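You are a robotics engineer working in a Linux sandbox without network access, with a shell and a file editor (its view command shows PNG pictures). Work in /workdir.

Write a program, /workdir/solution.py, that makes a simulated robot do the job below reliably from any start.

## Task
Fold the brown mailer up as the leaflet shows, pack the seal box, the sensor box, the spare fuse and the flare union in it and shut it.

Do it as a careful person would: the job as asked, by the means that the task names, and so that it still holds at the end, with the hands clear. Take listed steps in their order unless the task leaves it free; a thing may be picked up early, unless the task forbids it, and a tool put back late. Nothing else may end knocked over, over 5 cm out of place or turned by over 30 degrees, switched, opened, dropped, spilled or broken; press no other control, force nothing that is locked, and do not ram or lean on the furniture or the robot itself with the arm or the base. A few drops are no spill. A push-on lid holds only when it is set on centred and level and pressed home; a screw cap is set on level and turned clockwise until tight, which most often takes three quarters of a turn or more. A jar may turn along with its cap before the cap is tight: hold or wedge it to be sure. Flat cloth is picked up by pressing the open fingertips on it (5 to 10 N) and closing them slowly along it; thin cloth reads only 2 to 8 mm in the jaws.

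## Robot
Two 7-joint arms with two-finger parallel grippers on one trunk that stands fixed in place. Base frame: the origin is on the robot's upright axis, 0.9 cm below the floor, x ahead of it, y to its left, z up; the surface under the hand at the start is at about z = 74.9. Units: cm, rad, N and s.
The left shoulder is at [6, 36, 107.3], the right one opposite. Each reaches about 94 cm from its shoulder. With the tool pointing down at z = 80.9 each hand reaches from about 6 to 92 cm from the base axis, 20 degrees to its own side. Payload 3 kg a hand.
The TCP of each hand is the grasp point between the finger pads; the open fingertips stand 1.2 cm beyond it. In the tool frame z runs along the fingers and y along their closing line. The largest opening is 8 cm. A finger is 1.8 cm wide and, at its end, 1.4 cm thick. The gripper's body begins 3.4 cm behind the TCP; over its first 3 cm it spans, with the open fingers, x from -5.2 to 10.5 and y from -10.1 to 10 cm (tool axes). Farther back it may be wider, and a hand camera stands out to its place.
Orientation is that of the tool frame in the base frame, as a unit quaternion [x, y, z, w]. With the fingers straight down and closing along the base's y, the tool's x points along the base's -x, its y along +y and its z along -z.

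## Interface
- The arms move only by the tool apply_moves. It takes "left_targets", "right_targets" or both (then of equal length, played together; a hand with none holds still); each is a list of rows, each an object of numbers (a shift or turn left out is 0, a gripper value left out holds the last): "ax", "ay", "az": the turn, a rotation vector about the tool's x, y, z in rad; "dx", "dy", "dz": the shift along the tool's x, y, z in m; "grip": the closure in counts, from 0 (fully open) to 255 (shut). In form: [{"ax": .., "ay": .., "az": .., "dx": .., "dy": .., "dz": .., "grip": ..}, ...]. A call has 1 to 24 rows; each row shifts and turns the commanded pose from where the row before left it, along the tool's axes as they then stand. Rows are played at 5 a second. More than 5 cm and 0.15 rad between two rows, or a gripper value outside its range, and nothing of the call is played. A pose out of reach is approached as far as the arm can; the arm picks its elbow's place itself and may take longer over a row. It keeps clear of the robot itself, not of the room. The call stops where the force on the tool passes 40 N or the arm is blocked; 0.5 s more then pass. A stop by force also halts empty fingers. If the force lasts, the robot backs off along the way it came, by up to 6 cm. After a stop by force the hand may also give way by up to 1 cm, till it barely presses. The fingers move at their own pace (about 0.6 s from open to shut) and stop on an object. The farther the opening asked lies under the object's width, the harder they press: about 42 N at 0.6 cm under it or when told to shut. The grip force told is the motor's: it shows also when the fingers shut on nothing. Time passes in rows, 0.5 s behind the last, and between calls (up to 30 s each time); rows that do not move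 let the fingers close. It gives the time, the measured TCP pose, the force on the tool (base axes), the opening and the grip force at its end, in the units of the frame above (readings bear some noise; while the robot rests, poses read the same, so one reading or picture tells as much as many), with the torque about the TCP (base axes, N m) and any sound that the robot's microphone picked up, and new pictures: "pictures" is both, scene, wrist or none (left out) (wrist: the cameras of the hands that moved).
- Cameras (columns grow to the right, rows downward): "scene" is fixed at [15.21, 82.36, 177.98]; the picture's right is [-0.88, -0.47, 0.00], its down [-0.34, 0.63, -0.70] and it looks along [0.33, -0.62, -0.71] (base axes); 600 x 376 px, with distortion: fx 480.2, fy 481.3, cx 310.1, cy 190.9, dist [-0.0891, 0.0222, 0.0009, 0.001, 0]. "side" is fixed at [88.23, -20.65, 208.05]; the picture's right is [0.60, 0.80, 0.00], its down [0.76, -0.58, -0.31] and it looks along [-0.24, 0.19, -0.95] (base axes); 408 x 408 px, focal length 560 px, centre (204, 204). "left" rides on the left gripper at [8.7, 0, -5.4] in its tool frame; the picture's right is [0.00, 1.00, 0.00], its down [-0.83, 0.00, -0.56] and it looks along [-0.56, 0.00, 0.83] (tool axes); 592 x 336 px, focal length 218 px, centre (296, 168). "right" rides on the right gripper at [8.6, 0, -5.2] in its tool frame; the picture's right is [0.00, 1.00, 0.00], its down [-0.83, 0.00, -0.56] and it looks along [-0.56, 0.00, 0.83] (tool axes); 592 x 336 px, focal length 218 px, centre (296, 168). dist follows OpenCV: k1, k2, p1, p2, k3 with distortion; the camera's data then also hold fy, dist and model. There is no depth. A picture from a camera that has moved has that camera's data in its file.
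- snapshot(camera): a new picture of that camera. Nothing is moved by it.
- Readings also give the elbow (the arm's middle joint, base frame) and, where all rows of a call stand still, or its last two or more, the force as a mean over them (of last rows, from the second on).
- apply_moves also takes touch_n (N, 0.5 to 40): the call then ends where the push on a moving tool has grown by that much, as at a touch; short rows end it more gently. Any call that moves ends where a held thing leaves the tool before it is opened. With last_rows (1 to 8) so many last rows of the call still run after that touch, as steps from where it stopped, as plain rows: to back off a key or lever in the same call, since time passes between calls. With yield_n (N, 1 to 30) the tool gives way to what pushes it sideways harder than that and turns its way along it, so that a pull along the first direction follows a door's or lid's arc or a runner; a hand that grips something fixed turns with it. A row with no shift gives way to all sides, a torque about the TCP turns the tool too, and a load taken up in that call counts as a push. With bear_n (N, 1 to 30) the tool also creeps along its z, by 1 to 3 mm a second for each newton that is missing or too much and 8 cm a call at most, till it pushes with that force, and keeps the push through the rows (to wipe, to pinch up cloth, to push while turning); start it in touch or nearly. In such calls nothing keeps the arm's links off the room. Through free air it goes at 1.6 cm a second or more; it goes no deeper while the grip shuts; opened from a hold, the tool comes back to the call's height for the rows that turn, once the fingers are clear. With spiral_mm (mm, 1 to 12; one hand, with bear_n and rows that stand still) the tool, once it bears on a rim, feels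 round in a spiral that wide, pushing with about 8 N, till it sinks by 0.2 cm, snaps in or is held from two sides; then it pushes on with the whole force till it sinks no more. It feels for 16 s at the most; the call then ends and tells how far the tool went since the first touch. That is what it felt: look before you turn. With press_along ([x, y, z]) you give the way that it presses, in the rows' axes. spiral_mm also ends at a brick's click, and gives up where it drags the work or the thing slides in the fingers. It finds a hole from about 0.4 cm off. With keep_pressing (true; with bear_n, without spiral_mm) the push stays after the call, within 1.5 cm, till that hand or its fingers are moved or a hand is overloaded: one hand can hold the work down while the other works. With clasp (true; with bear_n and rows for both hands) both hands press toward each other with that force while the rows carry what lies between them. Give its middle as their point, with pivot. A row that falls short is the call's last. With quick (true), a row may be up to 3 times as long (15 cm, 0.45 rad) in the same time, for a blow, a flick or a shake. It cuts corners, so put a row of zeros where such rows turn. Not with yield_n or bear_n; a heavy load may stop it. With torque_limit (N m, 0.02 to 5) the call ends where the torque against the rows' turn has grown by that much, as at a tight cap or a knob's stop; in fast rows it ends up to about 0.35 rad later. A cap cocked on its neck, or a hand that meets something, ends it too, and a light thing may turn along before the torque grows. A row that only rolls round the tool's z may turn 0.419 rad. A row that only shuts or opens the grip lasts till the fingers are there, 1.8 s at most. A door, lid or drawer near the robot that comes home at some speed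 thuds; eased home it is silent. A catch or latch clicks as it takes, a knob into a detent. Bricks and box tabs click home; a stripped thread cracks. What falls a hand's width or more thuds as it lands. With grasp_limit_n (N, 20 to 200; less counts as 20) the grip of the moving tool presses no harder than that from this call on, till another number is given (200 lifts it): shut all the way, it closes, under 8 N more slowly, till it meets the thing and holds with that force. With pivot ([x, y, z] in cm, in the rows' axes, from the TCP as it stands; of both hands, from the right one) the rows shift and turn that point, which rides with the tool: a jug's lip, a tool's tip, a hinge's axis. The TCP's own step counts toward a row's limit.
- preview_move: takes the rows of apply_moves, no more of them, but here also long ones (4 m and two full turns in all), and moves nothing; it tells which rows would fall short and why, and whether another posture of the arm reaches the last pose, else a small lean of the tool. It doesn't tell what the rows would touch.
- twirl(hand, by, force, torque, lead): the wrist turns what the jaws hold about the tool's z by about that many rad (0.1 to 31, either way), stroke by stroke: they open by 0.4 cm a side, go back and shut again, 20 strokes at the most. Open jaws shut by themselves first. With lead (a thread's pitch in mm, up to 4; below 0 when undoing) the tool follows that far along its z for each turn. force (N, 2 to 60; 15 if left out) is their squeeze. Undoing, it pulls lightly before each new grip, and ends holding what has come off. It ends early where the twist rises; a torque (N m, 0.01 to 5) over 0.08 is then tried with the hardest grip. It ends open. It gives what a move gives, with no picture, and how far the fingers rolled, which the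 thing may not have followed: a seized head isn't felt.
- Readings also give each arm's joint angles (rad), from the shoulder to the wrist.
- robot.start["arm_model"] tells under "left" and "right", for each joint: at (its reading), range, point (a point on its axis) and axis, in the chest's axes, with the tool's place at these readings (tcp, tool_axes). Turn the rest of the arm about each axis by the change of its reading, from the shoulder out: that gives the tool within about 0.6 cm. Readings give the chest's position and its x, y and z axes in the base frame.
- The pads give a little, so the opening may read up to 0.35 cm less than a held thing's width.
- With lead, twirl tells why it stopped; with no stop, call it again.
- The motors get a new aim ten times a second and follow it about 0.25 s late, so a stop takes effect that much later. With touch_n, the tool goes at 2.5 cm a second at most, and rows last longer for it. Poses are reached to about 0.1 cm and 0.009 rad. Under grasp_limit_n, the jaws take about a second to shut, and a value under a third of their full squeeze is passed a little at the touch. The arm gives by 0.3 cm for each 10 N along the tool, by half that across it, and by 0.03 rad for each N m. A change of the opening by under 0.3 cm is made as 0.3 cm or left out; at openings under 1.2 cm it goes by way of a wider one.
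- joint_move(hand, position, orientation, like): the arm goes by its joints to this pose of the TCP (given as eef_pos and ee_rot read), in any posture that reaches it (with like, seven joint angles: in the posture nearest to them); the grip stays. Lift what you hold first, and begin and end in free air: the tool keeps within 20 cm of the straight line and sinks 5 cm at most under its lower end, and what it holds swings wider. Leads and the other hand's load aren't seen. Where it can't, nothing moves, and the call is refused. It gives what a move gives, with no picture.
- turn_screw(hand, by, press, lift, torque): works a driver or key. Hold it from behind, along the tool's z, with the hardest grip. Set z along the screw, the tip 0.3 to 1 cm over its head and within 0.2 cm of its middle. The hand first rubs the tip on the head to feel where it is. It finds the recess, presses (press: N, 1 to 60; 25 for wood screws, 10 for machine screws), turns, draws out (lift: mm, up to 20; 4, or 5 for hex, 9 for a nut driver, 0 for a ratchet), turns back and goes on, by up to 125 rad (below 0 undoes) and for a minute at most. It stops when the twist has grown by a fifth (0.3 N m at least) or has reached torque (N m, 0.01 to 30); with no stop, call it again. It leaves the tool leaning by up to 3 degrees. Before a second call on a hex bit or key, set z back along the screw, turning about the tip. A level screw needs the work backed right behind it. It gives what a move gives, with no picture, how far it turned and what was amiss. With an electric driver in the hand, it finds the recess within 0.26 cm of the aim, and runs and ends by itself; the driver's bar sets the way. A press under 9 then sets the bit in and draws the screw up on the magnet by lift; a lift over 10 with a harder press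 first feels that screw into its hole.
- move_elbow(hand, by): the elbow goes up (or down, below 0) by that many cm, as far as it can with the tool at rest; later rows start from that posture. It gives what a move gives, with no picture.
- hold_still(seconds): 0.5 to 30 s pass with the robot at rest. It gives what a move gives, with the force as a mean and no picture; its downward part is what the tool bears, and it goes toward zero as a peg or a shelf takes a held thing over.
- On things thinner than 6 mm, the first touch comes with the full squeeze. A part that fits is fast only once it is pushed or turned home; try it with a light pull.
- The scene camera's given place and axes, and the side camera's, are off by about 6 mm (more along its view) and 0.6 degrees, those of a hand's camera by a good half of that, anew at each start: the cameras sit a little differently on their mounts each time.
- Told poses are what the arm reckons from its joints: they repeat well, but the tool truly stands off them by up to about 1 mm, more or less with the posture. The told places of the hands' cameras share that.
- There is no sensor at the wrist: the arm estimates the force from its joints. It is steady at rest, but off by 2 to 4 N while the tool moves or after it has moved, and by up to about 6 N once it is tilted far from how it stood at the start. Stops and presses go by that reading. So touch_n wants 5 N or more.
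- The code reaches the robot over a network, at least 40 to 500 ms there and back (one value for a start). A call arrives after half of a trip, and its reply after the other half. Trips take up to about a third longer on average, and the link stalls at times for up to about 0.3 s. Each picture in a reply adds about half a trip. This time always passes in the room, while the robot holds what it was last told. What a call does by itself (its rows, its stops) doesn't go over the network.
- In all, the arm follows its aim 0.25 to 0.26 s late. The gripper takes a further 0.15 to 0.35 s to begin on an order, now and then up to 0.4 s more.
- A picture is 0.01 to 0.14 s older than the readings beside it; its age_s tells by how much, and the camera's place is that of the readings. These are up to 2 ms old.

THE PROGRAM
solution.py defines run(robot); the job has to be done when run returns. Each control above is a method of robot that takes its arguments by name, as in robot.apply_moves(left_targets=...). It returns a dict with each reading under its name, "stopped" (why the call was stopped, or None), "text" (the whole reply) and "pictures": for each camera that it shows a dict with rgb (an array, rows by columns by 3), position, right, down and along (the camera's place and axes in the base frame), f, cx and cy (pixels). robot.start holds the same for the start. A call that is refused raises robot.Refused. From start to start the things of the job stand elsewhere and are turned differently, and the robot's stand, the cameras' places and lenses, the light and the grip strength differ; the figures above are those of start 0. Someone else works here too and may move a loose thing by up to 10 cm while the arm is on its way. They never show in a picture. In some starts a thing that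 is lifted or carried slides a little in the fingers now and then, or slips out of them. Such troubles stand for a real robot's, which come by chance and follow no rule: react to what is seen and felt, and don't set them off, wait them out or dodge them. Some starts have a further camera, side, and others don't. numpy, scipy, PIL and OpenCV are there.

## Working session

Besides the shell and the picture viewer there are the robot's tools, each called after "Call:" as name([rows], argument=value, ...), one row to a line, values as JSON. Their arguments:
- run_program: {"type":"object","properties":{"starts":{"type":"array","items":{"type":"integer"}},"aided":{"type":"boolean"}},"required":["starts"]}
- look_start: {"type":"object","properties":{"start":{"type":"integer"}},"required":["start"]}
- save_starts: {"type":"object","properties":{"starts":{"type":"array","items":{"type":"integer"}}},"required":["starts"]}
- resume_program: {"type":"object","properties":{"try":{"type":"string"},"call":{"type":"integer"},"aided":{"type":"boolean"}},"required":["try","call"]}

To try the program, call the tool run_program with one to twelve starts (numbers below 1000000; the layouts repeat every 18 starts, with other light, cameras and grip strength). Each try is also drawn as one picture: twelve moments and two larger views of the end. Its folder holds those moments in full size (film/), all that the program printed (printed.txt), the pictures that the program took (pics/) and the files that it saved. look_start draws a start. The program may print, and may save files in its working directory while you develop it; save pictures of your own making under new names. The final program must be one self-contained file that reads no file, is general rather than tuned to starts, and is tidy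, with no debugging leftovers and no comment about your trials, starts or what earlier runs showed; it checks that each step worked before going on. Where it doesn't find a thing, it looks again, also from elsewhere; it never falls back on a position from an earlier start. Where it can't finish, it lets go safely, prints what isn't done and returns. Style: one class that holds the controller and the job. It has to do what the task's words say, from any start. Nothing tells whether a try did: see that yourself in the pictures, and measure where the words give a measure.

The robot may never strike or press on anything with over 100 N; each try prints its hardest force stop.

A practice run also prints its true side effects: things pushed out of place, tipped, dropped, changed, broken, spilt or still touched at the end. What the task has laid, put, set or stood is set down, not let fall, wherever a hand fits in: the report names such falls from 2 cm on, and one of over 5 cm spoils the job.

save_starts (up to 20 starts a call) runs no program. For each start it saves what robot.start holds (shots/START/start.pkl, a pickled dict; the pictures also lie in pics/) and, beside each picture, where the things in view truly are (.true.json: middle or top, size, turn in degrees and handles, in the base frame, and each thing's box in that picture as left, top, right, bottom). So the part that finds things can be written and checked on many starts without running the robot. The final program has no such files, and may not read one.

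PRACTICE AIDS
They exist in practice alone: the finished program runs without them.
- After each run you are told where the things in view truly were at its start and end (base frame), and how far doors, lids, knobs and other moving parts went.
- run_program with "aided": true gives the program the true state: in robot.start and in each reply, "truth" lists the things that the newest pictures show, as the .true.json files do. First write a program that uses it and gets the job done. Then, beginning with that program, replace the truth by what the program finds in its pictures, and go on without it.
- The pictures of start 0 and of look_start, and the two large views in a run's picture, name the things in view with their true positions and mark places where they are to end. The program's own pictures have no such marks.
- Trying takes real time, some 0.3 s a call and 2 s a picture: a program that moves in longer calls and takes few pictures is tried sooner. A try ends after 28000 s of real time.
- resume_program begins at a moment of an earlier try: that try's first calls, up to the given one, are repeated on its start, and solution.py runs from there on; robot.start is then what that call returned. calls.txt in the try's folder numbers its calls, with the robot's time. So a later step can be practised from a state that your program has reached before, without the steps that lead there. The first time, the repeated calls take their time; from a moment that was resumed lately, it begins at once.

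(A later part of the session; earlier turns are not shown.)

```bash
cd /workdir && cat src/j_job.py src/g_parts.py
```

```text
    # ---------------------------------------------------------------- the job

    def back_off(self):
        """Let go of everything and draw the hands out along their fingers."""
        for hand in sorted(HANDS, key=lambda hand: hand in self.exits):
            position, axes = self.aim[hand]
            out = position - 5 * axes[:, 2]
            ways = self.exits.pop(hand, None) or [
                (None, None, min(self.gap(hand) + 1.5, 8)), (out, None, None),
                (vec(*out[:2], self.state['z'] + 26), None, None)]
            for way in ways if position[2] < self.state['z'] + 26 else []:
                try:
                    self.go(hand, way, step=2)
                except (RuntimeError, self.robot.Refused) as error:
                    print(f'While backing off the {hand} hand: {error}')

    def until(self, goal, is_done, action, creases=(), least=0, most=3):
        """Look and act in turn, so many times at least and at most, until the goal is seen met."""
        for tries in range(most + 1):
            try:
                if self.calibrated:
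                    self.note_parts(self.inspect(*creases))
                if tries >= least and is_done():
                    return
                if tries < most:
                    action()
            except (RuntimeError, self.robot.Refused) as error:
                print(f'While trying to {goal}: {error}')
                self.back_off()
        raise RuntimeError(f'could not {goal}')

    def bend(self, crease, angle, action, *others):
        creases = [name for name in PANELS if name in (crease, *others) and not self.is_locked(name)]
        self.until(f'fold the {crease} crease', lambda: self.state[crease] > angle, action, creases, least=1)

    def fold_box(self):
        self.until('find the mailer', lambda: self.calibrated, self.survey)
        self.until('clear the table', lambda: not self.parts_in_the_way(), self.clear_a_part, most=10)
        self.until('bring the blank to the edge', self.is_at_edge, self.drag_toward_edge, most=9)
        self.bend('back', 14, self.crease_back, 'base')
        self.bend('front', 82, self.raise_front, 'base')
        self.bend('back', 80, self.raise_back, 'base', 'lid')
        for hand in ('right', 'left'):
            self.bend(f'{hand} back ear', 55, lambda: self.fold_back_ear(hand), 'back')
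            self.bend(f'{hand} front ear', 55, lambda: self.fold_front_ear(hand))
            self.until(f'lock the {hand} side', lambda: hand in self.locked, lambda: self.roll_side(hand),
                       (f'{hand} wall',))

    def pack_box(self):
        self.until('open the lid wide', lambda: self.lid_lean() < -8, self.open_lid, ('lid',))
        self.release(*HANDS)
        for name in PACKING:
            self.until(f'pack the {name}', lambda: name in self.packed, lambda: self.pack(name), most=6)

    def shut_box(self):
        for hand in HANDS:
            self.bend(f'{hand} wing', 80, lambda: self.fold_wing(hand), 'lid')
        self.release(*HANDS)
        self.bend('tuck', 38, self.fold_tuck, 'lid')
        self.bend('lid', 84, self.shut_lid, 'tuck')

    def run(self):
        stages = {'folding the mailer': self.fold_box, 'packing it': self.pack_box, 'shutting it': self.shut_box}
        for number, stage in enumerate(stages.values()):
            try:
                stage()
            except RuntimeError as error:
                self.back_off()
                print(f'Stopped: {error}. Not done: {", ".join(list(stages)[number:])}.')
                return
        print('The mailer is folded, packed and shut.')


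def run(robot):
    MailerJob(robot).run()

    # ---------------------------------------------------------------- handling the parts

    def bench(self):
        """Where the mailer stands, square to the robot, once its front and back walls are up."""
        ends = self.table_outline[..., 1]
        return vec(max(55, self.table_origin[0] + 8.5), (ends.min() + ends.max()) / 12, self.state['z'])

    def edge_place(self, inward):
        """A point so far in from the table's front edge, ahead and not too near the left shoulder."""
        along = 10 * np.tan(np.radians(self.table_yaw + 90)) + max(0, 39 - self.table_origin[0])
        return self.from_table(along, inward)

    def edge_pose(self):
        """The place and yaw at which the blank's front wall overhangs the table."""
        return self.edge_place(4.7), self.table_yaw + EDGE_SKEW

    def work_zones(self):
        """Convex outlines of what the mailer and the hands have yet to sweep close over the table."""
        zones = [self.bench() + cuboid((-8, 18), (-27, 27), (0,)),
                 self.bench() + cuboid((1, 3), (-37, 37), (0,))]
        if self.state['back'] < 60:
            circle = self.edge_place(TURNING_PLACE) + [rz(angle) @ (25.5, 0, 0) for angle in range(0, 360, 20)]
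            edge = self.edge_place(7) + cuboid((-23, 23), (-7, 7), (0,)) @ rz(self.table_yaw).T
            zones.append(np.vstack([circle, edge, self.corners(self.state)]))
        return [cv2.convexHull(zone[:, :2].astype(np.float32)) for zone in zones]

    @staticmethod
    def distance_from(zones, point):
        return -max(cv2.pointPolygonTest(zone, (point[0], point[1]), True) for zone in zones)

    def parts_in_the_way(self):
        zones = self.work_zones()
        return [name for name in PARTS
                if name not in self.parts or self.distance_from(zones, self.parts[name]['at']) < 4.5]

    def parking_place(self, name, hand):
        """A free place on the hand's side of the table, outside the work zones."""
        zones, handy = self.work_zones(), vec(55, -38 * SIDE[hand], self.state['z'])
        others = [part['at'] for other, part in self.parts.items() if other != name]

        def crowding(place):
            return max(0, 6 - self.table_margin(place), 6.5 - self.distance_from(zones, place),
                       *(10.5 - np.linalg.norm(place - other) for other in others))

        best = min((self.from_table(along * SIDE[hand], inward)
                    for along in range(20, 70) for inward in range(6, 36, 2)),
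                   key=lambda place: 20 * crowding(place) + np.linalg.norm(place - handy)
                   + 0.3 * np.linalg.norm(place - self.parts[name]['at']))
        if crowding(best) > 1.5:
            raise RuntimeError(f'there is no free place for the {name}')
        return best

    @staticmethod
    def grasp_way(place, heading, pitch, height, gap=None):
        """Fingertips at a height over a place, the tool leaning by pitch toward its heading."""
        axes = rz(heading) @ ry(pitch) @ down(0)
        return place + vec(0, 0, height) - axes @ TIP, axes, gap

    def plan_grasp(self, name):
        """The hand, heading and pitch with which a part is reached, the plainest first."""
        part, plans = self.parts[name], []
        near = 'left' if part['at'][1] > 0 else 'right'
        facing = 180 + wrap(part['yaw'], 180)
        for skew, pitch, hand, flip in itertools.product(
                (0, 22, -22), (GRASP_PITCH, 22, -15, -35), (near, OTHER[near]), (0, 180)):
            if part['at'][1] * SIDE[hand] > 8:
                continue
            heading = facing + flip + skew
            ease, _ = self.best_posture(hand, self.approach_ways(part['at'], heading, pitch))
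            plans.append((ease, hand, heading, pitch))
            if ease > 0.35:
                break
        if max(plans)[0] < 0:
            raise RuntimeError(f'the {name} is out of reach')
        return max(plans)[1:]

    def approach_ways(self, place, heading, pitch):
        position, axes, _ = self.grasp_way(place, heading, pitch, 0.5)
        return [(position - 11 * axes[:, 2], axes, 8), (position, axes, None)]

    def room_for_fingers(self, name, heading):
        """The place along a part and the opening that keep the fingers off the other parts."""
        part, options = self.parts[name], []
        for shift, spare in itertools.product((0, 1.3, -1.3), (2.6, 1.2)):
            place = part['at'] + rz(part['yaw']) @ (shift, 0, 0)
            gap = min(part['width'] + spare + 0.05 * abs(wrap(heading - part['yaw'], 180)), 8)
            fingers = place + cuboid((-1.2, 1.2), (-gap / 2 - 1.5, gap / 2 + 1.5), (0,)) @ rz(heading).T
            room = [(abs((fingers - other['at']) @ rz(other['yaw']))[:, :2]
                     - (max(other['length'], 6.2) / 2, other['width'] / 2)).max(axis=1).min()
                    for other in self.parts.values() if other is not part]
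            options.append((min([0.5, *room]), place, gap))
        return max(options, key=lambda option: option[0])[1:]

    def pick(self, name, hand, heading, pitch, onward):
        """Take a close look at a part, grip it across its width and lift it off the table."""
        before = self.parts.pop(name)
        approach = self.approach_ways(before['at'], heading, pitch)
        self.prepare(hand, approach + onward)
        self.go(hand, approach[0])
        self.note_parts(self.look(hand))
        part = self.parts.get(name)
        if (part is None or np.linalg.norm(part['at'] - before['at']) > 3
                or abs(wrap(part['yaw'] - before['yaw'], 180)) > 25):
            self.go(hand, self.lifted(hand, 12))
            raise RuntimeError(f'the {name} is not where it was')
        heading += wrap(part['yaw'] - before['yaw'], 180)
        place, gap = self.room_for_fingers(name, heading)
        height = self.grip_height(name, pitch)
        self.go(hand, self.grasp_way(place, heading, pitch, 3.4, gap), step=2.5)
        if not self.go(hand, self.grasp_way(place, heading, pitch, height), step=0.5, touch_n=12):
            raise RuntimeError(f'the fingers met something beside the {name}')
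        self.grip(hand, 0, rows=3, grasp_limit_n=20)
        self.go(hand, self.lifted(hand, 3.2), step=1, loaded=True)
        self.check_held(name, hand)

    @staticmethod
    def grip_height(name, pitch):
        return PACKING[name][1] if pitch == GRASP_PITCH else 0.8

    def check_held(self, name, hand):
        if not 1.0 < self.gap(hand) < PARTS[name]['size'][1] + 1.8:
            raise RuntimeError(f'the {name} is not in the fingers')

    def park(self, name):
        """Move a part out of the way, to lie so that it is easily taken again."""
        hand, heading, pitch = self.plan_grasp(name)
        place = self.parking_place(name, hand)
        facing = 180 if pitch > 0 else heading
        height = self.grip_height(name, pitch)
        over, laid = (self.grasp_way(place, facing, pitch, height + up) for up in (3.2, 0.05))
        self.pick(name, hand, heading, pitch, [over, laid])
        del self.parts[name]
        self.go(hand, over, step=3, loaded=True)
        self.check_held(name, hand)
        self.go(hand, laid, step=0.6, loaded=True)
        self.grip(hand, self.gap(hand) + 1.5)
        self.go(hand, over, self.approach_ways(place, facing, pitch)[0], step=2.5)
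        self.note_parts(self.look(hand))

    def clear_a_part(self):
        name = self.parts_in_the_way()[0]
        for unseen in PARTS:
            if unseen not in self.parts:
                self.search_part(unseen)
        self.withdraw(*HANDS)
        if name in self.parts_in_the_way():
            self.park(name)

    def free_span(self):
        """The range of the mailer's x between what is packed at its left and at its right."""
        low, high = -7.2, 7.2
        for name, (left, right) in self.packed.items():
            if PACKING[name][0] > 0:
                high = min(high, left - 0.25)
            else:
                low = max(low, right + 0.25)
        return low, high

    def packing_ways(self, name, hand, width):
        """Waypoints beside the box, over a part's place in it and down there.

        Toward an end of the box the hand rolls inward, so that its body dips between the walls.
        The last part is held high, since the fingers have to stay over its neighbours.
        """
        end, height = PACKING[name]
        low, high = self.free_span()
        middle = {-1: low + width / 2, 0: (low + high) / 2, 1: high - width / 2}[end]
        roll = ry(-15 * end)
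        lower_edge = vec(middle - end * width / 2, 0.4, CARD + 0.05 if end else 2.45 - height)
        tips = lower_edge + roll @ (end * width / 2, 0, height)
        level = rx(GRASP_PITCH) @ down(-90)
        return [self.way((17 * SIDE[hand], -1, height + 3.2), level), self.way((15 * SIDE[hand], -1, 8.6), level),
                self.way((*tips[:2], 8.6), roll @ level), self.way(tips, roll @ level)]

    def pack(self, name):
        """Lay a part in the box, its length from front to back."""
        if name not in self.parts:
            self.look_into_box('right')
        if name in self.packed:
            return
        if name not in self.parts:
            self.search_part(name)
        self.withdraw(*HANDS)
        hand, heading, pitch = self.plan_grasp(name)
        if pitch != GRASP_PITCH or abs(wrap(heading - self.parts[name]['yaw'], 180)) > 1:
            self.park(name)
            return
        self.pick(name, hand, heading, pitch, self.packing_ways(name, hand, self.parts[name]['width']))
        del self.parts[name]
        *carry, laid = self.packing_ways(name, hand, self.gap(hand) + 0.2)
        self.go(hand, *carry, step=3, loaded=True)
        self.check_held(name, hand)
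        self.go(hand, (laid[0] + vec(0, 0, 2), None, None), step=1.5, loaded=True)
        self.go(hand, laid, step=0.5, touch_n=12)
        self.grip(hand, self.gap(hand) + 0.8, rows=3)
        self.go(hand, (self.aim[hand][0] - 2.5 * laid[1][:, 2], None, None), step=1)
        self.go(hand, self.lifted(hand, 7))
        self.look_into_box(hand)

    def look_into_box(self, hand):
        """Note which parts lie on the floor of the box, and how far each reaches left and right."""
        self.go(hand, self.way((0, -0.5, 15), down(-90), gap=8))
        views, self.packed = self.look(hand), {}
        for name in PARTS:
            part = self.spot_part(name, views)
            if part and self.is_in_box(part['at']):
                size = vec(part['length'], max(part['width'], 2.2), 0) / 2
                xs = self.in_mailer(part['at'] + cuboid(*zip(-size, size)) @ rz(part['yaw']).T)[:, 0]
                self.packed[name] = xs.min(), xs.max()
                self.parts.pop(name, None)

    def is_in_box(self, point):
        return (abs(self.in_mailer(point))[:2] < (9, 5.5)).all()
```

```bash
cd /workdir && cat src/d_vision.py src/e_scene.py src/f_survey.py
```

```text
    # ---------------------------------------------------------------- pictures

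    def hand_solids(self, hand):
        """Convex pieces, a little oversize, that cover a hand and its forearm."""
        position, axes = self.pose(hand)
        inner = self.gap(hand) / 2 - 0.6
        finger = np.vstack([cuboid((-1.5, 1.5), (inner, inner + 2.7), (1.9,)),
                            cuboid((-1.7, 1.7), (inner, inner + 4.2), (-2.4, -4))])
        pieces = [finger, finger * (1, -1, 1), cuboid((-5.5, 3), (-11, 11), (-3, -12)),
                  cuboid((2, 11.3), (-2.4, 2.4), (-4.2, -11)), cuboid((-7, 7), (-7, 7), (-11, -30))]
        return [position + piece @ axes.T for piece in pieces]

    @staticmethod
    def cut_at_lens(view, solid):
        """The piece of a convex solid that lies in front of the camera."""
        depth = (solid - view['origin']) @ view['axes'][:, 2] - 2
        cuts = [solid[a] + (solid[b] - solid[a]) * depth[a] / (depth[a] - depth[b])
                for a in np.flatnonzero(depth > 0) for b in np.flatnonzero(depth <= 0)]
        return np.array([*solid[depth > 0], *cuts])

    def make_view(self, hand, picture):
        """A hand camera's picture as log chroma, with a mask of what the hands leave visible."""
        light = np.log(cv2.GaussianBlur(np.asarray(picture['rgb'], np.float32), (0, 0), 0.7) + 6)
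        red, green, blue = cv2.split(light)
        view = dict(hand=hand, origin=vec(*picture['position']), focal=picture['f'],
                    axes=np.array([picture[key] for key in ('right', 'down', 'along')]).T,
                    centre=vec(picture['cx'], picture['cy']) - 0.5, light=light.mean(axis=2))
        hidden = self.hand_solids(hand)[:2] + self.hand_solids(OTHER[hand])
        hidden = [self.cut_at_lens(view, solid) for solid in hidden]
        view['clear'] = ~self.paint(view, [self.project(view, solid) for solid in hidden if len(solid)])
        chroma = np.dstack([red - blue, green - (red + blue) / 2])
        if hand not in self.tints:
            self.tints[hand] = self.learn_tints(
                chroma[view['clear'] & (view['light'] > np.percentile(view['light'], 85) - 0.45)])
        table, card = self.tints[hand]
        chroma -= table
        chroma[..., 1] -= np.maximum(chroma[..., 0], 0) * card[1] / card[0]
        view['chroma'] = chroma
        view['card'] = chroma[..., 0] - CARD_CHROMA
        view['votes'] = np.sign(view['card']) * view['clear']
        return view

    @staticmethod
    def learn_tints(chroma):
        """The chroma of the table, and of the card against it, among a view's bright pixels."""
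        greys = np.round(chroma[chroma[:, 0] < 0.25] / 0.03)
        tints, counts = np.unique(greys, axis=0, return_counts=True)
        table = np.median(chroma[np.linalg.norm(chroma - 0.03 * tints[counts.argmax()], axis=1) < 0.05], axis=0)
        browns = (chroma - table)[abs(chroma[:, 0] - table[0] - 0.52) < 0.17]
        return table, np.median(np.vstack([browns, (0.5, 0.04)]), axis=0)

    def camera(self, view, state=None):
        """The camera's place and axes, corrected by the calibration of its mount."""
        mount = vec(*((state or self.state)[view['hand'], i] for i in range(6)))
        return view['origin'] + view['axes'] @ mount[:3], view['axes'] @ rot(np.radians(mount[3:]))

    def project(self, view, points, state=None):
        origin, axes = self.camera(view, state)
        local = (points - origin) @ axes
        return view['centre'] + view['focal'] * local[..., :2] / np.maximum(local[..., 2:], 1.0)

    def unproject(self, view, pixels, height):
        """Where the rays of these pixels pass the given height over the table."""
        origin, axes = self.camera(view)
        rays = np.c_[(pixels - view['centre']) / view['focal'], np.ones(len(pixels))] @ axes.T
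        return origin + rays * (self.state['z'] + height - origin[2]) / np.minimum(rays[:, 2:], -1e-3)

    @staticmethod
    def paint(view, solids):
        mask = np.zeros(view['light'].shape, np.uint8)
        for pixels in solids:
            cv2.fillConvexPoly(mask, cv2.convexHull(np.round(pixels * 4).astype(np.int32)), 1, shift=2)
        return mask.view(bool)

    @staticmethod
    def sample(image, pixels):
        return cv2.remap(image.astype(np.float32), pixels.astype(np.float32), None, cv2.INTER_LINEAR)

    # ---------------------------------------------------------------- tracking the mailer

    @staticmethod
    def corners(state):
        """The corners of all panels in the base frame."""
        placed = {}
        for name, (parent, point, axis, _) in PANELS.items():
            if parent is None:
                axes, origin = np.eye(3), vec(0, 0, CARD / 2)
                point, axis = vec(0, WALL_Y, 0), vec(-1, 0, 0)
            else:
                axes, origin = placed[parent]
            folded = axes @ rot(axis * np.radians(state[name]))
            placed[name] = folded, origin + (axes - folded) @ point
        local = np.vstack([PANELS[name][3] @ axes.T + origin for name, (axes, origin) in placed.items()])
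        return state['scale'] * local @ rz(state['yaw']).T + (state['x'], state['y'], state['z'])

    def silhouette(self, view, pixels):
        return self.paint(view, np.split(pixels, PANEL_ENDS[1:-1]))

    def choose(self, views, options):
        """Of these (change of state, cost), adopt the one whose silhouette covers the card best."""
        def merit(option):
            corners = self.corners({**self.state, **option[0]})
            return sum(view['votes'][self.silhouette(view, self.project(view, corners))].sum()
                       for view in views) - option[1]
        self.state.update(max(options, key=merit)[0])

    def match_outline(self, view, reach):
        """Pair points on the model's silhouette with the nearest card edge within reach pixels.

        Gives the points as weights on the corners, their outward normals, the edge pixels and
        the number of points that were tried.
        """
        corners = self.corners(self.state)
        pixels = self.project(view, corners)
        weights, normals = [], []
        for first, last in zip(PANEL_ENDS, PANEL_ENDS[1:]):
            hull = first + cv2.convexHull(pixels[first:last].astype(np.float32), returnPoints=False)[:, 0]
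            for a, b in zip(hull, np.roll(hull, -1)):
                run = pixels[b] - pixels[a]
                count = min(int(np.linalg.norm(run) / 4), 40)
                along = np.zeros((count, len(corners)))
                along[:, b] = (np.arange(count) + 0.5) / max(count, 1)
                along[:, a] = 1 - along[:, b]
                weights.append(along)
                normals += [vec(run[1], -run[0]) / max(np.linalg.norm(run), 1)] * count
        weights, normals = np.vstack(weights), np.array(normals)
        points = self.project(view, weights @ corners)
        steps = np.arange(-reach - 1, reach + 2)
        lines = points[:, None] + steps[:, None] * normals[:, None]
        beyond = self.sample(self.silhouette(view, pixels), (points + 2.5 * normals)[:, None])[:, 0]
        clear = self.sample(view['clear'], lines) > 0.99
        tried = (beyond < 0.2) & clear[:, reach - 1:reach + 4].all(axis=1)
        card = self.sample(view['card'], lines)
        falls = (card[:, :-1] > 0) & (card[:, 1:] <= 0) & clear[:, :-1] & clear[:, 1:]
        offsets = np.where(falls, steps[:-1] - card[:, :-1] / np.minimum(np.diff(card), -1e-6), np.inf)
        offset = offsets[np.arange(len(points)), abs(offsets).argmin(axis=1)]
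        found = tried & (abs(offset) <= reach)
        edges = points[found] + offset[found, None] * normals[found]
        return weights[found], normals[found], edges, tried.sum()

    def refine(self, views, spread):
        """Fit the state entries named in spread (name: prior deviation) to the card's outline.

        Gives the share of the model's outline that then lies on an edge.
        """
        names, sigma = list(spread), vec(*spread.values())
        prior, change = vec(*(self.state[name] for name in names)), np.zeros(len(names))

        def misses(trial):
            state = {**self.state, **dict(zip(names, prior + sigma * trial))}
            corners = self.corners(state)
            return np.concatenate([
                ((self.project(view, weights @ corners, state) - edges) * normals).sum(axis=1)
                + state[view['hand'], 'blur'] for view, (weights, normals, edges, _) in zip(views, matches)])

        for reach in (18, 14, 10, 7, 5, 4, 3, 3):
            matches = [self.match_outline(view, reach) for view in views]
            miss = misses(change)
            slopes = np.array([misses(change + step) - miss for step in 0.01 * np.eye(len(names))]) / 0.01
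            trust = 0.5 / (1 + (miss / (0.25 * reach)) ** 2)
            change -= np.linalg.solve(slopes * trust @ slopes.T + np.eye(len(names)),
                                      slopes * trust @ miss + change)
            self.state.update(zip(names, prior + sigma * change))
        return (abs(misses(change)) < 1.5).sum() / max(sum(match[3] for match in matches), 1)

    # ---------------------------------------------------------------- table and parts

    def map_table(self, views):
        """Find the table top and its front edge; gives the middle of the card on it, or None."""
        grid = np.stack(np.meshgrid(np.arange(15, 110, 0.5), np.arange(-90, 90, 0.5), self.state['z'],
                                    indexing='ij'), axis=-1)[:, :, 0]
        seen = bare = card = 0
        for view in views:
            pixels = self.project(view, grid)
            plain = np.linalg.norm(cv2.blur(view['chroma'], (3, 3)), axis=2) < 0.065
            bright = view['light'] > np.percentile(view['light'], 75) - 0.45
            seen += self.sample(view['clear'], pixels)
            bare += self.sample(view['clear'] & plain & bright, pixels)
            card += self.sample(view['votes'] > 0, pixels)
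        bare = self.large_patches(bare > 0.45 * seen)
        front = grid[bare.argmax(axis=0), np.arange(grid.shape[1])][bare.any(axis=0)]
        if len(front) < 120:
            return None
        lines = [np.polyfit(pair[:, 1], pair[:, 0], 1) for pair in np.stack([front[:-80], front[80:]], 1)]
        near = max((abs(np.polyval(line, front[:, 1]) - front[:, 0]) < 0.8 for line in lines), key=np.sum)
        slope, ahead = np.polyfit(front[near, 1], front[near, 0], 1)
        self.table_yaw = -90 - np.degrees(np.arctan(slope))
        self.table_origin = vec(ahead - 0.25, 0, 0)
        self.table_outline = cv2.convexHull(grid[bare][:, :2].astype(np.float32))
        card = self.large_patches((card > 0.6 * seen) & (abs(self.on_table(grid)[..., 1] - 21) < 27))
        return grid[card].mean(axis=0) if card.sum() > 2000 else None

    @staticmethod
    def large_patches(mask):
        mask = cv2.morphologyEx(mask.astype(np.uint8), cv2.MORPH_OPEN, np.ones((5, 5), np.uint8))
        _, labels, stats, _ = cv2.connectedComponentsWithStats(mask)
        areas = stats[:, cv2.CC_STAT_AREA] * (np.arange(len(stats)) > 0)
        return (areas > 0.7 * areas.max())[labels]

    def on_table(self, point):
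        """A point as (along the front edge to the right, in from it, over the top)."""
        return (point - self.table_origin - vec(0, 0, self.state['z'])) @ rz(self.table_yaw)

    def from_table(self, along, inward, height=0.0):
        return self.table_origin + rz(self.table_yaw) @ vec(along, inward, self.state['z'] + height)

    def table_margin(self, point):
        return cv2.pointPolygonTest(self.table_outline, (point[0], point[1]), True)

    def fit_part(self, name, view, hull):
        """The cuboid lying on the table whose silhouette fits this outline, and its misfit."""
        size = PARTS[name]['size']
        rays = np.array(cos_sin(np.arange(0, 360, 15)))
        extent = (hull @ rays).max(axis=0) + 0.3
        flat = self.unproject(view, hull, size[2] / 2)
        (x, y), _, yaw = cv2.minAreaRect(flat[:, :2].astype(np.float32))
        pixel = np.linalg.norm(flat.mean(axis=0) - view['origin']) / view['focal']
        block = cuboid((-0.5, 0.5), (-0.5, 0.5), (0, 1))
        block[::2, 0] *= PARTS[name]['foot']

        def misses(guess):
            solid = block * (*guess[3:], size[2]) @ rz(guess[2]).T + (*guess[:2], self.state['z'])
            return np.r_[((self.project(view, solid) @ rays).max(axis=0) - extent) * pixel,
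                         0.5 * (guess[3:] - size[:2])]

        fit = min((least_squares(misses, [x, y, yaw + turn, *size[:2]], method='lm', max_nfev=80)
                   for turn in (0, 90)), key=lambda result: result.cost)
        return dict(at=vec(*fit.x[:2], self.state['z']), yaw=fit.x[2], length=fit.x[3], width=fit.x[4],
                    doubt=np.sqrt(fit.cost) + 0.5 * abs(fit.x[3:] - size[:2]).sum() + 4 * pixel)

    @staticmethod
    def filled(mask):
        mask = cv2.dilate(mask, None, iterations=2)
        for contour in cv2.findContours(mask, cv2.RETR_EXTERNAL, cv2.CHAIN_APPROX_SIMPLE)[0]:
            if cv2.arcLength(contour, True) < 500:
                cv2.fillConvexPoly(mask, cv2.convexHull(contour), 255)
        return mask

    def spot_part(self, name, views):
        """The most plausible whole sighting of a part in these views, or None."""
        sightings = []
        for view in views:
            mask = cv2.inRange(view['chroma'], *PARTS[name]['tint'])
            if name == 'spare fuse':  # the boxes' white labels have its tint too
                for box in ('seal box', 'sensor box'):
                    mask &= ~self.filled(cv2.inRange(view['chroma'], *PARTS[box]['tint']))
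                mask = cv2.morphologyEx(mask, cv2.MORPH_OPEN, np.ones((5, 5), np.uint8))
            ground = (np.linalg.norm(view['chroma'], axis=2) < 0.065) | (view['card'] > 0)
            for contour in cv2.findContours(mask, cv2.RETR_LIST, cv2.CHAIN_APPROX_SIMPLE)[0]:
                hull = cv2.convexHull(contour)[:, 0].astype(np.float32)
                if cv2.contourArea(contour, oriented=True) > -25:
                    continue
                flat = self.unproject(view, hull, 1.0)
                if (not 5 < cv2.contourArea(flat[:, :2].astype(np.float32)) < 70
                        or self.table_margin(flat.mean(axis=0)) < 0
                        or self.on_table(flat.mean(axis=0))[1] > 50):
                    continue
                rim = np.linspace(hull, np.roll(hull, 1, axis=0), 4, endpoint=False)
                outward = rim - hull.mean(axis=0)
                ring = rim + 6 * outward / np.linalg.norm(outward, axis=2, keepdims=True)
                lies_free = self.sample(ground, ring).mean() > 0.45 or self.is_in_box(flat.mean(axis=0))
                if lies_free and self.sample(view['clear'], ring).min() > 0.5:
                    sightings.append(self.fit_part(name, view, hull))
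        return min((s for s in sightings if s['doubt'] < 3.5), key=lambda s: s['doubt'], default=None)

    # ---------------------------------------------------------------- looking

    def look(self, *hands):
        return [self.make_view(hand, self.robot.snapshot(camera=hand)['pictures'][hand])
                for hand in hands]

    def look_from(self, x, y, height, tilt=25):
        """Both hands' views from mirrored places over the table."""
        self.move({hand: [(vec(x, -y * SIDE[hand], self.state['z'] + height), ry(tilt) @ down(180), 0.5)]
                   for hand in HANDS})
        return self.look(*HANDS)

    def search_pose(self, views):
        """Try a coarse and then a fine grid of poses around the mailer's last known one."""
        for shift, turn, count in ((3, 15, 4), (1.2, 5, 2)):
            steps, state = range(-count, count + 1), self.state
            self.choose(views, [
                (dict(x=state['x'] + i * shift, y=state['y'] + j * shift, yaw=state['yaw'] + k * turn), 0)
                for i, j, k in itertools.product(steps, repeat=3)])

    def locate(self, views, creases=()):
        """Update the mailer's pose and these creases; gives the share of its outline that fits."""
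        spread = {name: 2.0 for name in PANELS if abs(self.state[name]) > 4 and not self.is_locked(name)}
        spread.update(dict.fromkeys(creases, 8.0), x=2.0, y=2.0, yaw=5.0)
        expected, results = self.state, []
        for moved in (False, True):
            self.state = dict(expected)
            if moved:
                self.search_pose(views)
            for name in creases:
                self.choose(views, [({name: angle}, 3 * abs(angle - expected[name])) for angle in
                                    [self.state[name], *range(0 if name == 'base' else -50, 131, 6)]])
                self.refine(views, spread)
            results.append((self.refine(views, spread), self.state))
            if results[-1][0] > 0.75:
                break
        fit, self.state = max(results, key=lambda result: result[0])
        return fit

    def is_locked(self, name):
        side, _, panel = name.partition(' ')
        return side in self.locked and panel != 'wing' or name in ('front', 'back') and bool(self.locked)

    def inspect(self, *creases):
        """Find the mailer and these creases from the free hands' lookouts, else from further back."""
        hands = [hand for hand in HANDS if hand not in self.exits]
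        self.withdraw(*hands)
        expected, views = dict(self.state), self.look(*hands)
        if self.locate(views, creases) < 0.6:
            self.move({hand: [(self.aim[hand][0] + vec(-8, 4 * SIDE[hand], 5), None, None)] for hand in hands})
            self.state, views = expected, views + self.look(*hands)
            if self.locate(views, creases) < 0.4:
                self.state = expected
                raise RuntimeError('the mailer does not look as it should')
        return views

    def confirm(self):
        """Just before touching the mailer, see that it has not been moved meanwhile."""
        expected, base = dict(self.state), self.corners(self.state)[:8]
        fit = self.refine(self.look(*HANDS), dict(x=1.0, y=1.0, yaw=3.0))
        shift, self.state = abs(self.corners(self.state)[:8] - base).max(), expected
        if fit < 0.3 or shift > 0.8:
            raise RuntimeError('the mailer is not where it was')

    def feel_table(self):
        """Press both hands lightly on the flat blank; gives the table's height."""
        spots = self.drag_spots(self.from_mailer(BLANK_MIDDLE), self.state['yaw'])

        def tips(height):
            return {hand: [self.way(spot + (0, 0, height), axes, gap=0.5)] for hand, (spot, axes) in spots.items()}

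        self.move(tips(4))
        self.confirm()
        self.move(tips(1), step=1)
        for depth in (0.3, 0.6, 0.9):
            self.move(tips(-depth), step=0.2)
            if all(self.pose(hand)[0][2] - self.aim[hand][0][2] > 0.15 for hand in HANDS):
                break
        else:
            raise RuntimeError('the table was not felt where it was seen')
        height = np.mean([self.pose(hand)[0][2] for hand in HANDS]) - TIP[2] - CARD
        self.move(tips(6))
        return height

    def survey(self):
        """Find the table and the flat blank, and calibrate the hand cameras on the blank."""
        self.state.update(dict.fromkeys(MOUNT_SPREAD, 0.0), scale=1.0)
        views = self.look_from(48, 22, 37.5) + self.look_from(66, 30, 34.5)
        middle = self.map_table(views)
        if middle is None:
            views += self.look_from(56, 16, 42, tilt=32)
            middle = self.map_table(views)
        if middle is None:
            raise RuntimeError('no flat mailer is in view')
        self.choose(views, [(dict(zip('xy', middle - rz(yaw) @ BLANK_MIDDLE), yaw=yaw), 0)
                            for yaw in range(-180, 180, 6)])
        pose = dict(x=3.0, y=3.0, yaw=8.0)
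        self.refine(views, dict(pose, z=1.0))
        middle = np.minimum(self.from_mailer(BLANK_MIDDLE), (68, np.inf, np.inf))
        self.move({hand: [(middle + vec(-3, -17 * side, 22), down(-110 * side), 8)]
                   for hand, side in SIDE.items()})
        views += self.look(*HANDS)
        if self.refine(views, {**pose, **MOUNT_SPREAD, 'z': 1.0}) < 0.8:
            raise RuntimeError('the views of the mailer disagree')
        self.state['z'] = self.feel_table()
        self.refine(views, {**pose, **MOUNT_SPREAD, 'z': 0.03, 'scale': 0.003})
        self.map_table(views[:4])
        self.note_parts(views)
        self.calibrated = True

    def note_parts(self, views):
        for name in PARTS:
            sighting = name not in self.packed and self.spot_part(name, views)
            if sighting:
                self.parts[name] = sighting

    def search_part(self, name):
        """Look for a part from one place after another."""
        self.parts.pop(name, None)
        self.withdraw(*HANDS)
        for x, y in ((58, 24), (70, 15), (66, 42), (46, 44), (44, 18)):
            self.note_parts(self.look_from(x, y, 32))
            if name in self.parts:
                return
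        raise RuntimeError(f'the {name} was not found')
```

```bash
cd /workdir; cat build.py; cat dev/wrap.py; cat dev/rl.py; cat dev/sum.py; ls dev runs | head -150
```

```text
"""build.py [final | last=N] [resume=RUN:STEP] [look=1]"""
import sys,glob,pickle,base64
a=dict(x.split('=') for x in sys.argv[1:] if '=' in x)
src=''.join(open(f).read() for f in sorted(glob.glob('/workdir/src/*.py')))
if 'final' not in sys.argv:
    res=None
    if 'resume' in a:
        r,k=a['resume'].split(':'); n,t,d=pickle.load(open(glob.glob(f'/workdir/runs/{r}*/log.pkl')[0] if '_' not in r else f'/workdir/runs/{r}/log.pkl','rb'))['marks'][int(k)]
        res=base64.b64encode(pickle.dumps((int(k),n,d))); print('resume at call',n,'time',t)
    src+=open('/workdir/dev/wrap.py').read()+f"LAST={a.get('last',99)}\nDEBUG_LOOK={a.get('look',0)}\nRESUME={res!r}\n"
compile(src,'solution.py','exec'); open('/workdir/solution.py','w').write(src); print(len(src.splitlines()),'lines')


# ======== development wrapper (not part of the final program)
import pickle, time, copy, traceback, base64
np.set_printoptions(precision=2, suppress=True, linewidth=200)
TN={'front':'front wall','back':'back wall','lid':'lid','tuck':'tuck flap'}
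for _h in HANDS: TN.update({f'{_h} {a}':f'{_h} {b}' for a,b in (('front ear','front ear'),('back ear','back ear'),('wing','lid wing'),('wall','outer wall'),('top','wall top'),('liner','inner wall'))})
KEEP=('aim','state','tints','calibrated','table_origin','table_yaw','table_outline','parts','packed','locked','exits')
class Spy:
    def __init__(s,robot):
        s.r=robot; s.start=robot.start; s.Refused=robot.Refused; s.n=0; s.truth={}; s.calls=[]; s.t=0; s.fresh=set(); s.note(robot.start)
    def note(s,rep):
        s.t=rep.get('time',s.t)
        for t in rep.get('truth') or []: s.truth[t['name']]=t; s.fresh.add(t['name'])
    def __getattr__(s,name):
        def call(**kw):
            s.n+=1
            if name!='snapshot': s.fresh=set()
            rep=getattr(s.r,name)(**kw); s.note(rep)
            s.calls.append((s.n,name,{k:v for k,v in rep.items() if k not in ('pictures','truth','text','arm_model')},[l for l in rep['text'].splitlines() if l.startswith(('heard','stopped in')) or 'out of reach' in l],copy.deepcopy(s.job.aim),list(s.job.stack)))
            return rep
        return call
class Dev(MailerJob):
    def __init__(s,robot):
        s.lines=[]; s.stack=[]; s.looks=[]; s.marks={}; s.steps=0; s.skip=0
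        super().__init__(Spy(robot)); s.robot.job=s
    def say(s,*a): s.lines.append(f'{s.robot.n} t{s.robot.t:.0f} '+' '.join(str(x) for x in a))
    def make_view(s,hand,p):
        s.looks.append(dict(n=s.robot.n,hand=hand,pos=list(p['position']),reading={k:v for k,v in s.reading.items() if k.startswith(HANDS)},truth={k:s.robot.truth[k] for k in s.robot.fresh},stack=list(s.stack),**{k:copy.deepcopy(getattr(s,k)) for k in KEEP}))
        return super().make_view(hand,p)
    def locate(s,views,creases=()):
        fit=super().locate(views,creases); s.report(f'fit {fit:.2f}'); return fit
    def refine(s,views,spread):
        b=s.corners(s.state)[:8]; fit=super().refine(views,spread)
        if spread.get('x')==1.0: s.say('  confirm',round(fit,2),round(abs(s.corners(s.state)[:8]-b).max(),2))
        return fit
    def report(s,tag):
        T=s.robot.truth; st=s.state; m=T.get('brown mailer'); ab=lambda n:''.join(w[0] for w in TN.get(n,'B').split())
        e=f"err {st['x']-m['centre'][0]:.2f} {st['y']-m['centre'][1]:.2f} {st['z']+.15-m['centre'][2]:.2f} {wrap(st['yaw']-m['yaw']):.1f} tilt {m['tilt']}" if m else ''
        tr=lambda n:T['brown mailer '+TN[n]]['now'] if 'brown mailer '+TN.get(n,'') in s.robot.fresh else None
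        s.say(tag,f"({st['x']:.1f},{st['y']:.1f},{st['yaw']:.1f})",e,*[f"{ab(n)}={st[n]:.0f}"+('' if tr(n) is None else f"/{tr(n):.0f}") for n in PANELS if (abs(st[n])>2.5 or abs(tr(n) or 0)>2.5) and not (s.is_locked(n) and abs((tr(n) or 90)-90)<4)])
    def survey(s):
        super().survey(); s.report(f"survey scale {s.state['scale']:.4f} edge {s.table_origin[0]:.1f} {s.table_yaw:.1f}")
    def until(s,goal,*a,**k):
        s.steps+=1
        if s.steps<s.skip: return
        if s.steps>LAST: raise SystemExit
        s.marks[s.steps]=(s.robot.n,s.robot.t,{k:copy.deepcopy(getattr(s,k)) for k in KEEP}); s.say('== step',s.steps,goal)
        return super().until(goal,*a,**k)
    def release(s,*h):
        if s.steps>=s.skip: super().release(*h)
    def back_off(s):
        s.say('!!',traceback.format_exc().strip().splitlines()[-1][:200],[f'{f.name}:{f.lineno}' for f in traceback.extract_tb(__import__('sys').exc_info()[2]) if f.name not in ('inner','go','move','until')])
        if DEBUG_LOOK: s.look(*HANDS); s.report('at failure')
        super().back_off()
def _trace(name):
    f=getattr(Dev,name)
    def inner(s,*a,**k):
        s.stack.append(name); n0=len(s.robot.calls)
        try: return f(s,*a,**k)
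        finally:
            s.stack.pop(); C=[c for c in s.robot.calls[n0:] if 'left_wrist_force' in c[2]]
            s.say(' ',name,*[x if isinstance(x,str) else round(float(x)) for x in a if isinstance(x,(str,int,float))],'Fmax',*[round(max([np.linalg.norm(c[2][h+'_wrist_force']) for c in C],default=0)) for h in HANDS],*[l[:110] for c in C for l in c[3] if c[5][-1]==name],
                  *({'pick':[s.gap(h) for h in HANDS],'look_into_box':[(n[:4],np.round(v,1).tolist(),*([s.in_mailer(vec(*s.robot.truth[n]['centre'])).round(1).tolist(),s.robot.truth[n]['yaw'],s.robot.truth[n]['tilt']] if n in s.robot.truth else [])) for n,v in s.packed.items()]}.get(name,[])))
    setattr(Dev,name,inner)
for _n in 'feel_table search_part pick park pack look_into_box drag_toward_edge hold_front crease_back raise_front raise_back fold_back_ear fold_front_ear right_back_wall roll_side lock_side open_lid fold_wing fold_tuck shut_lid'.split(): _trace(_n)
def run(robot):
    j=Dev(robot); t0=time.time(); c0=time.process_time()
    if RESUME:
        j.skip,n,d=pickle.loads(base64.b64decode(RESUME)); j.__dict__.update(d); j.robot.n=n
    try: j.run()
    except SystemExit: pass
    except Exception: print(traceback.format_exc())
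    finally:
        j.say('real',round(time.time()-t0),'cpu',round(time.process_time()-c0))
        open('log.txt','w').write('\n'.join(j.lines)+'\n'); pickle.dump(dict(calls=j.robot.calls,looks=j.looks,marks=j.marks),open('log.pkl','wb'))
"""replay helpers for a run folder"""
import glob,pickle,sys,json,copy
exec(''.join(open(f).read() for f in sorted(glob.glob('/workdir/src/*.py'))))
np.set_printoptions(precision=2,suppress=True,linewidth=220)
class R0:
    start=pickle.load(open('/workdir/shots/0/start.pkl','rb'))
def load(r):
    d=f'/workdir/runs/{r}'; return d,pickle.load(open(d+'/log.pkl','rb'))
def job(lk):
    j=MailerJob(R0); j.__dict__.update({k:copy.deepcopy(v) for k,v in lk.items() if k in j.__dict__ and k!='reading'}); j.reading=lk['reading']; return j
def pic(d,lk):
    fs=sorted(glob.glob(f"{d}/pics/*_{lk['hand']}.json")); i=[l['n'] for l in lk['all'] if l['hand']==lk['hand']].index(lk['n'])
    c=[f for f in fs if np.allclose(json.load(open(f))['position'],lk['pos'],atol=.011)]
    f=min(c,key=lambda f:abs(fs.index(f)-i-.6)); p=json.load(open(f)); p['rgb']=cv2.imread(f[:-4]+'png')[...,::-1]; p['file']=f[:-4]+'png'; return p
def look(r,n):
    d,L=load(r); lk=min(L['looks'],key=lambda l:abs(l['n']-n)); lk['all']=L['looks']; j=job(lk); p=pic(d,lk); v=j.make_view(lk['hand'],p); v['rgb']=p['rgb']; v['file']=p['file']; v['truth']=lk['truth']; return j,v
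def calls(r,a,b,hands=HANDS):
    d,L=load(r)
    for n,name,rep,notes,aim,stack in L['calls']:
        if a<=n<=b and 'left_eef_pos' in rep:
            j=job(max((l for l in L['looks'] if l['n']<=n),key=lambda l:l['n'],default=L['looks'][0]))
            print(n,name[:5],stack[-1:],*[f"| {j.in_mailer(vec(*rep[h+'_eef_pos']))} d{((vec(*rep[h+'_eef_pos'])-aim[h][0])@rz(j.state['yaw']))} F{(vec(*rep[h+'_wrist_force'])@rz(j.state['yaw'])).round()} g{rep[h+'_finger_gap']}" for h in hands],*[x[:60] for x in notes])
def overlay(j,v):
    im=np.ascontiguousarray(v['rgb'][...,::-1]); px=j.project(v,j.corners(j.state))
    for q in np.split(px,PANEL_ENDS[1:-1]): cv2.polylines(im,[cv2.convexHull(q.round().astype(np.int32))],True,(0,255,0),1)
    return im
"""condensed view of run logs: sum.py RUN [starts]"""
import sys,glob,re
for d in sorted(glob.glob(f'/workdir/runs/{sys.argv[1]}*')):
    if sys.argv[2:] and d.split('start')[1] not in sys.argv[2:]: continue
    try: L=open(d+'/log.txt').read().splitlines()
    except OSError: continue
    print('#####',d[14:],L[-1]); cf=[]; F=[]; res=[]; last=None; step=''
    for l in L:
        w=l.split()
        if w[2]=='confirm': cf.append((float(w[3]),float(w[4]),w[0]))
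        elif w[2]=='==':
            if last and 'fold the' in step:
                n=step.split('fold the ')[1].replace(' crease',''); k={'front':'fw','back':'bw','tuck':'tf','left wing':'llw','right wing':'rlw'}.get(n) or ''.join(x[0] for x in n.split())
                res+=re.findall(rf' ({k}=\S+)',last)
            step=l
        elif w[2]=='fit':
            last=l; e=[abs(float(x)) for x in w[6:10]] if 'err' in w else [0]*4
            bad=[m[0] for m in re.finditer(r'\w+=(-?\d+)/(-?\d+)',l) if abs(int(m[1])-int(m[2]))>6]
            if float(w[3])<.75 or (max(e[:2])>.3 and 'B=' not in l) or e[3]>1.3 or bad: print(' '.join(w[:12]),*bad)
        elif w[2]=='!!': print(l[:220].replace('RuntimeError: ','').replace('(the readings are from after the stop); the commanded pose is now the measured one','').replace(', approached as far as the arm can',''))
        elif 'Fmax' in w:
            i=w.index('Fmax'); f=max(int(w[i+1]),int(w[i+2]))
            if f>(8 if w[2] in('pick','pack','park') else 27) and w[2]!='roll_side': F.append(f'{w[2]}:{f}')
    print('  ',*res,'| end',*(last or '').split()[12:],'| F',*F,'| confirm',min(cf,default=0),max(cf,key=lambda c:c[1],default=0))
dev:
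arm.py
base.py
cal.py
e1.py
e10.py
e11.py
e12.py
e2.py
e3.py
e4.py
e5.py
e6.py
e7.py
e8.py
e9.py
ed.py
geo.py
lay.py
lid.py
m2.py
m3.py
mock.py
mont.py
plan.py
q.py
relocate.py
replay.py
rl.py
sk.py
sum.py
t1.py
t2.py
t3.py
t4.py
t5.py
t6.py
vis.py
vt.py
wrap.py

runs:
002_start0
003_start0
004_start3
005_start3
006_start3
007_start3
008_start3
009_start3
010_start3
011_start3
012_start3
013_start21
013_start39
013_start57
013_start7
014_start3
015_start3
016_start3
017_start3
018_start3
019_start3
020_start3
021_start3
022_start3
023_start3
024_start3
025_start3
026_start3
027_start3
028_start3
029_start3
030_start3
031_start3
032_start3
033_start3
034_start3
035_start0
035_start1
035_start10
035_start13
035_start16
035_start17
035_start2
035_start4
035_start5
035_start6
035_start8
035_start9
036_start0
036_start3
037_start0
037_start16
037_start2
037_start5
038_start13
038_start16
038_start2
038_start8
```

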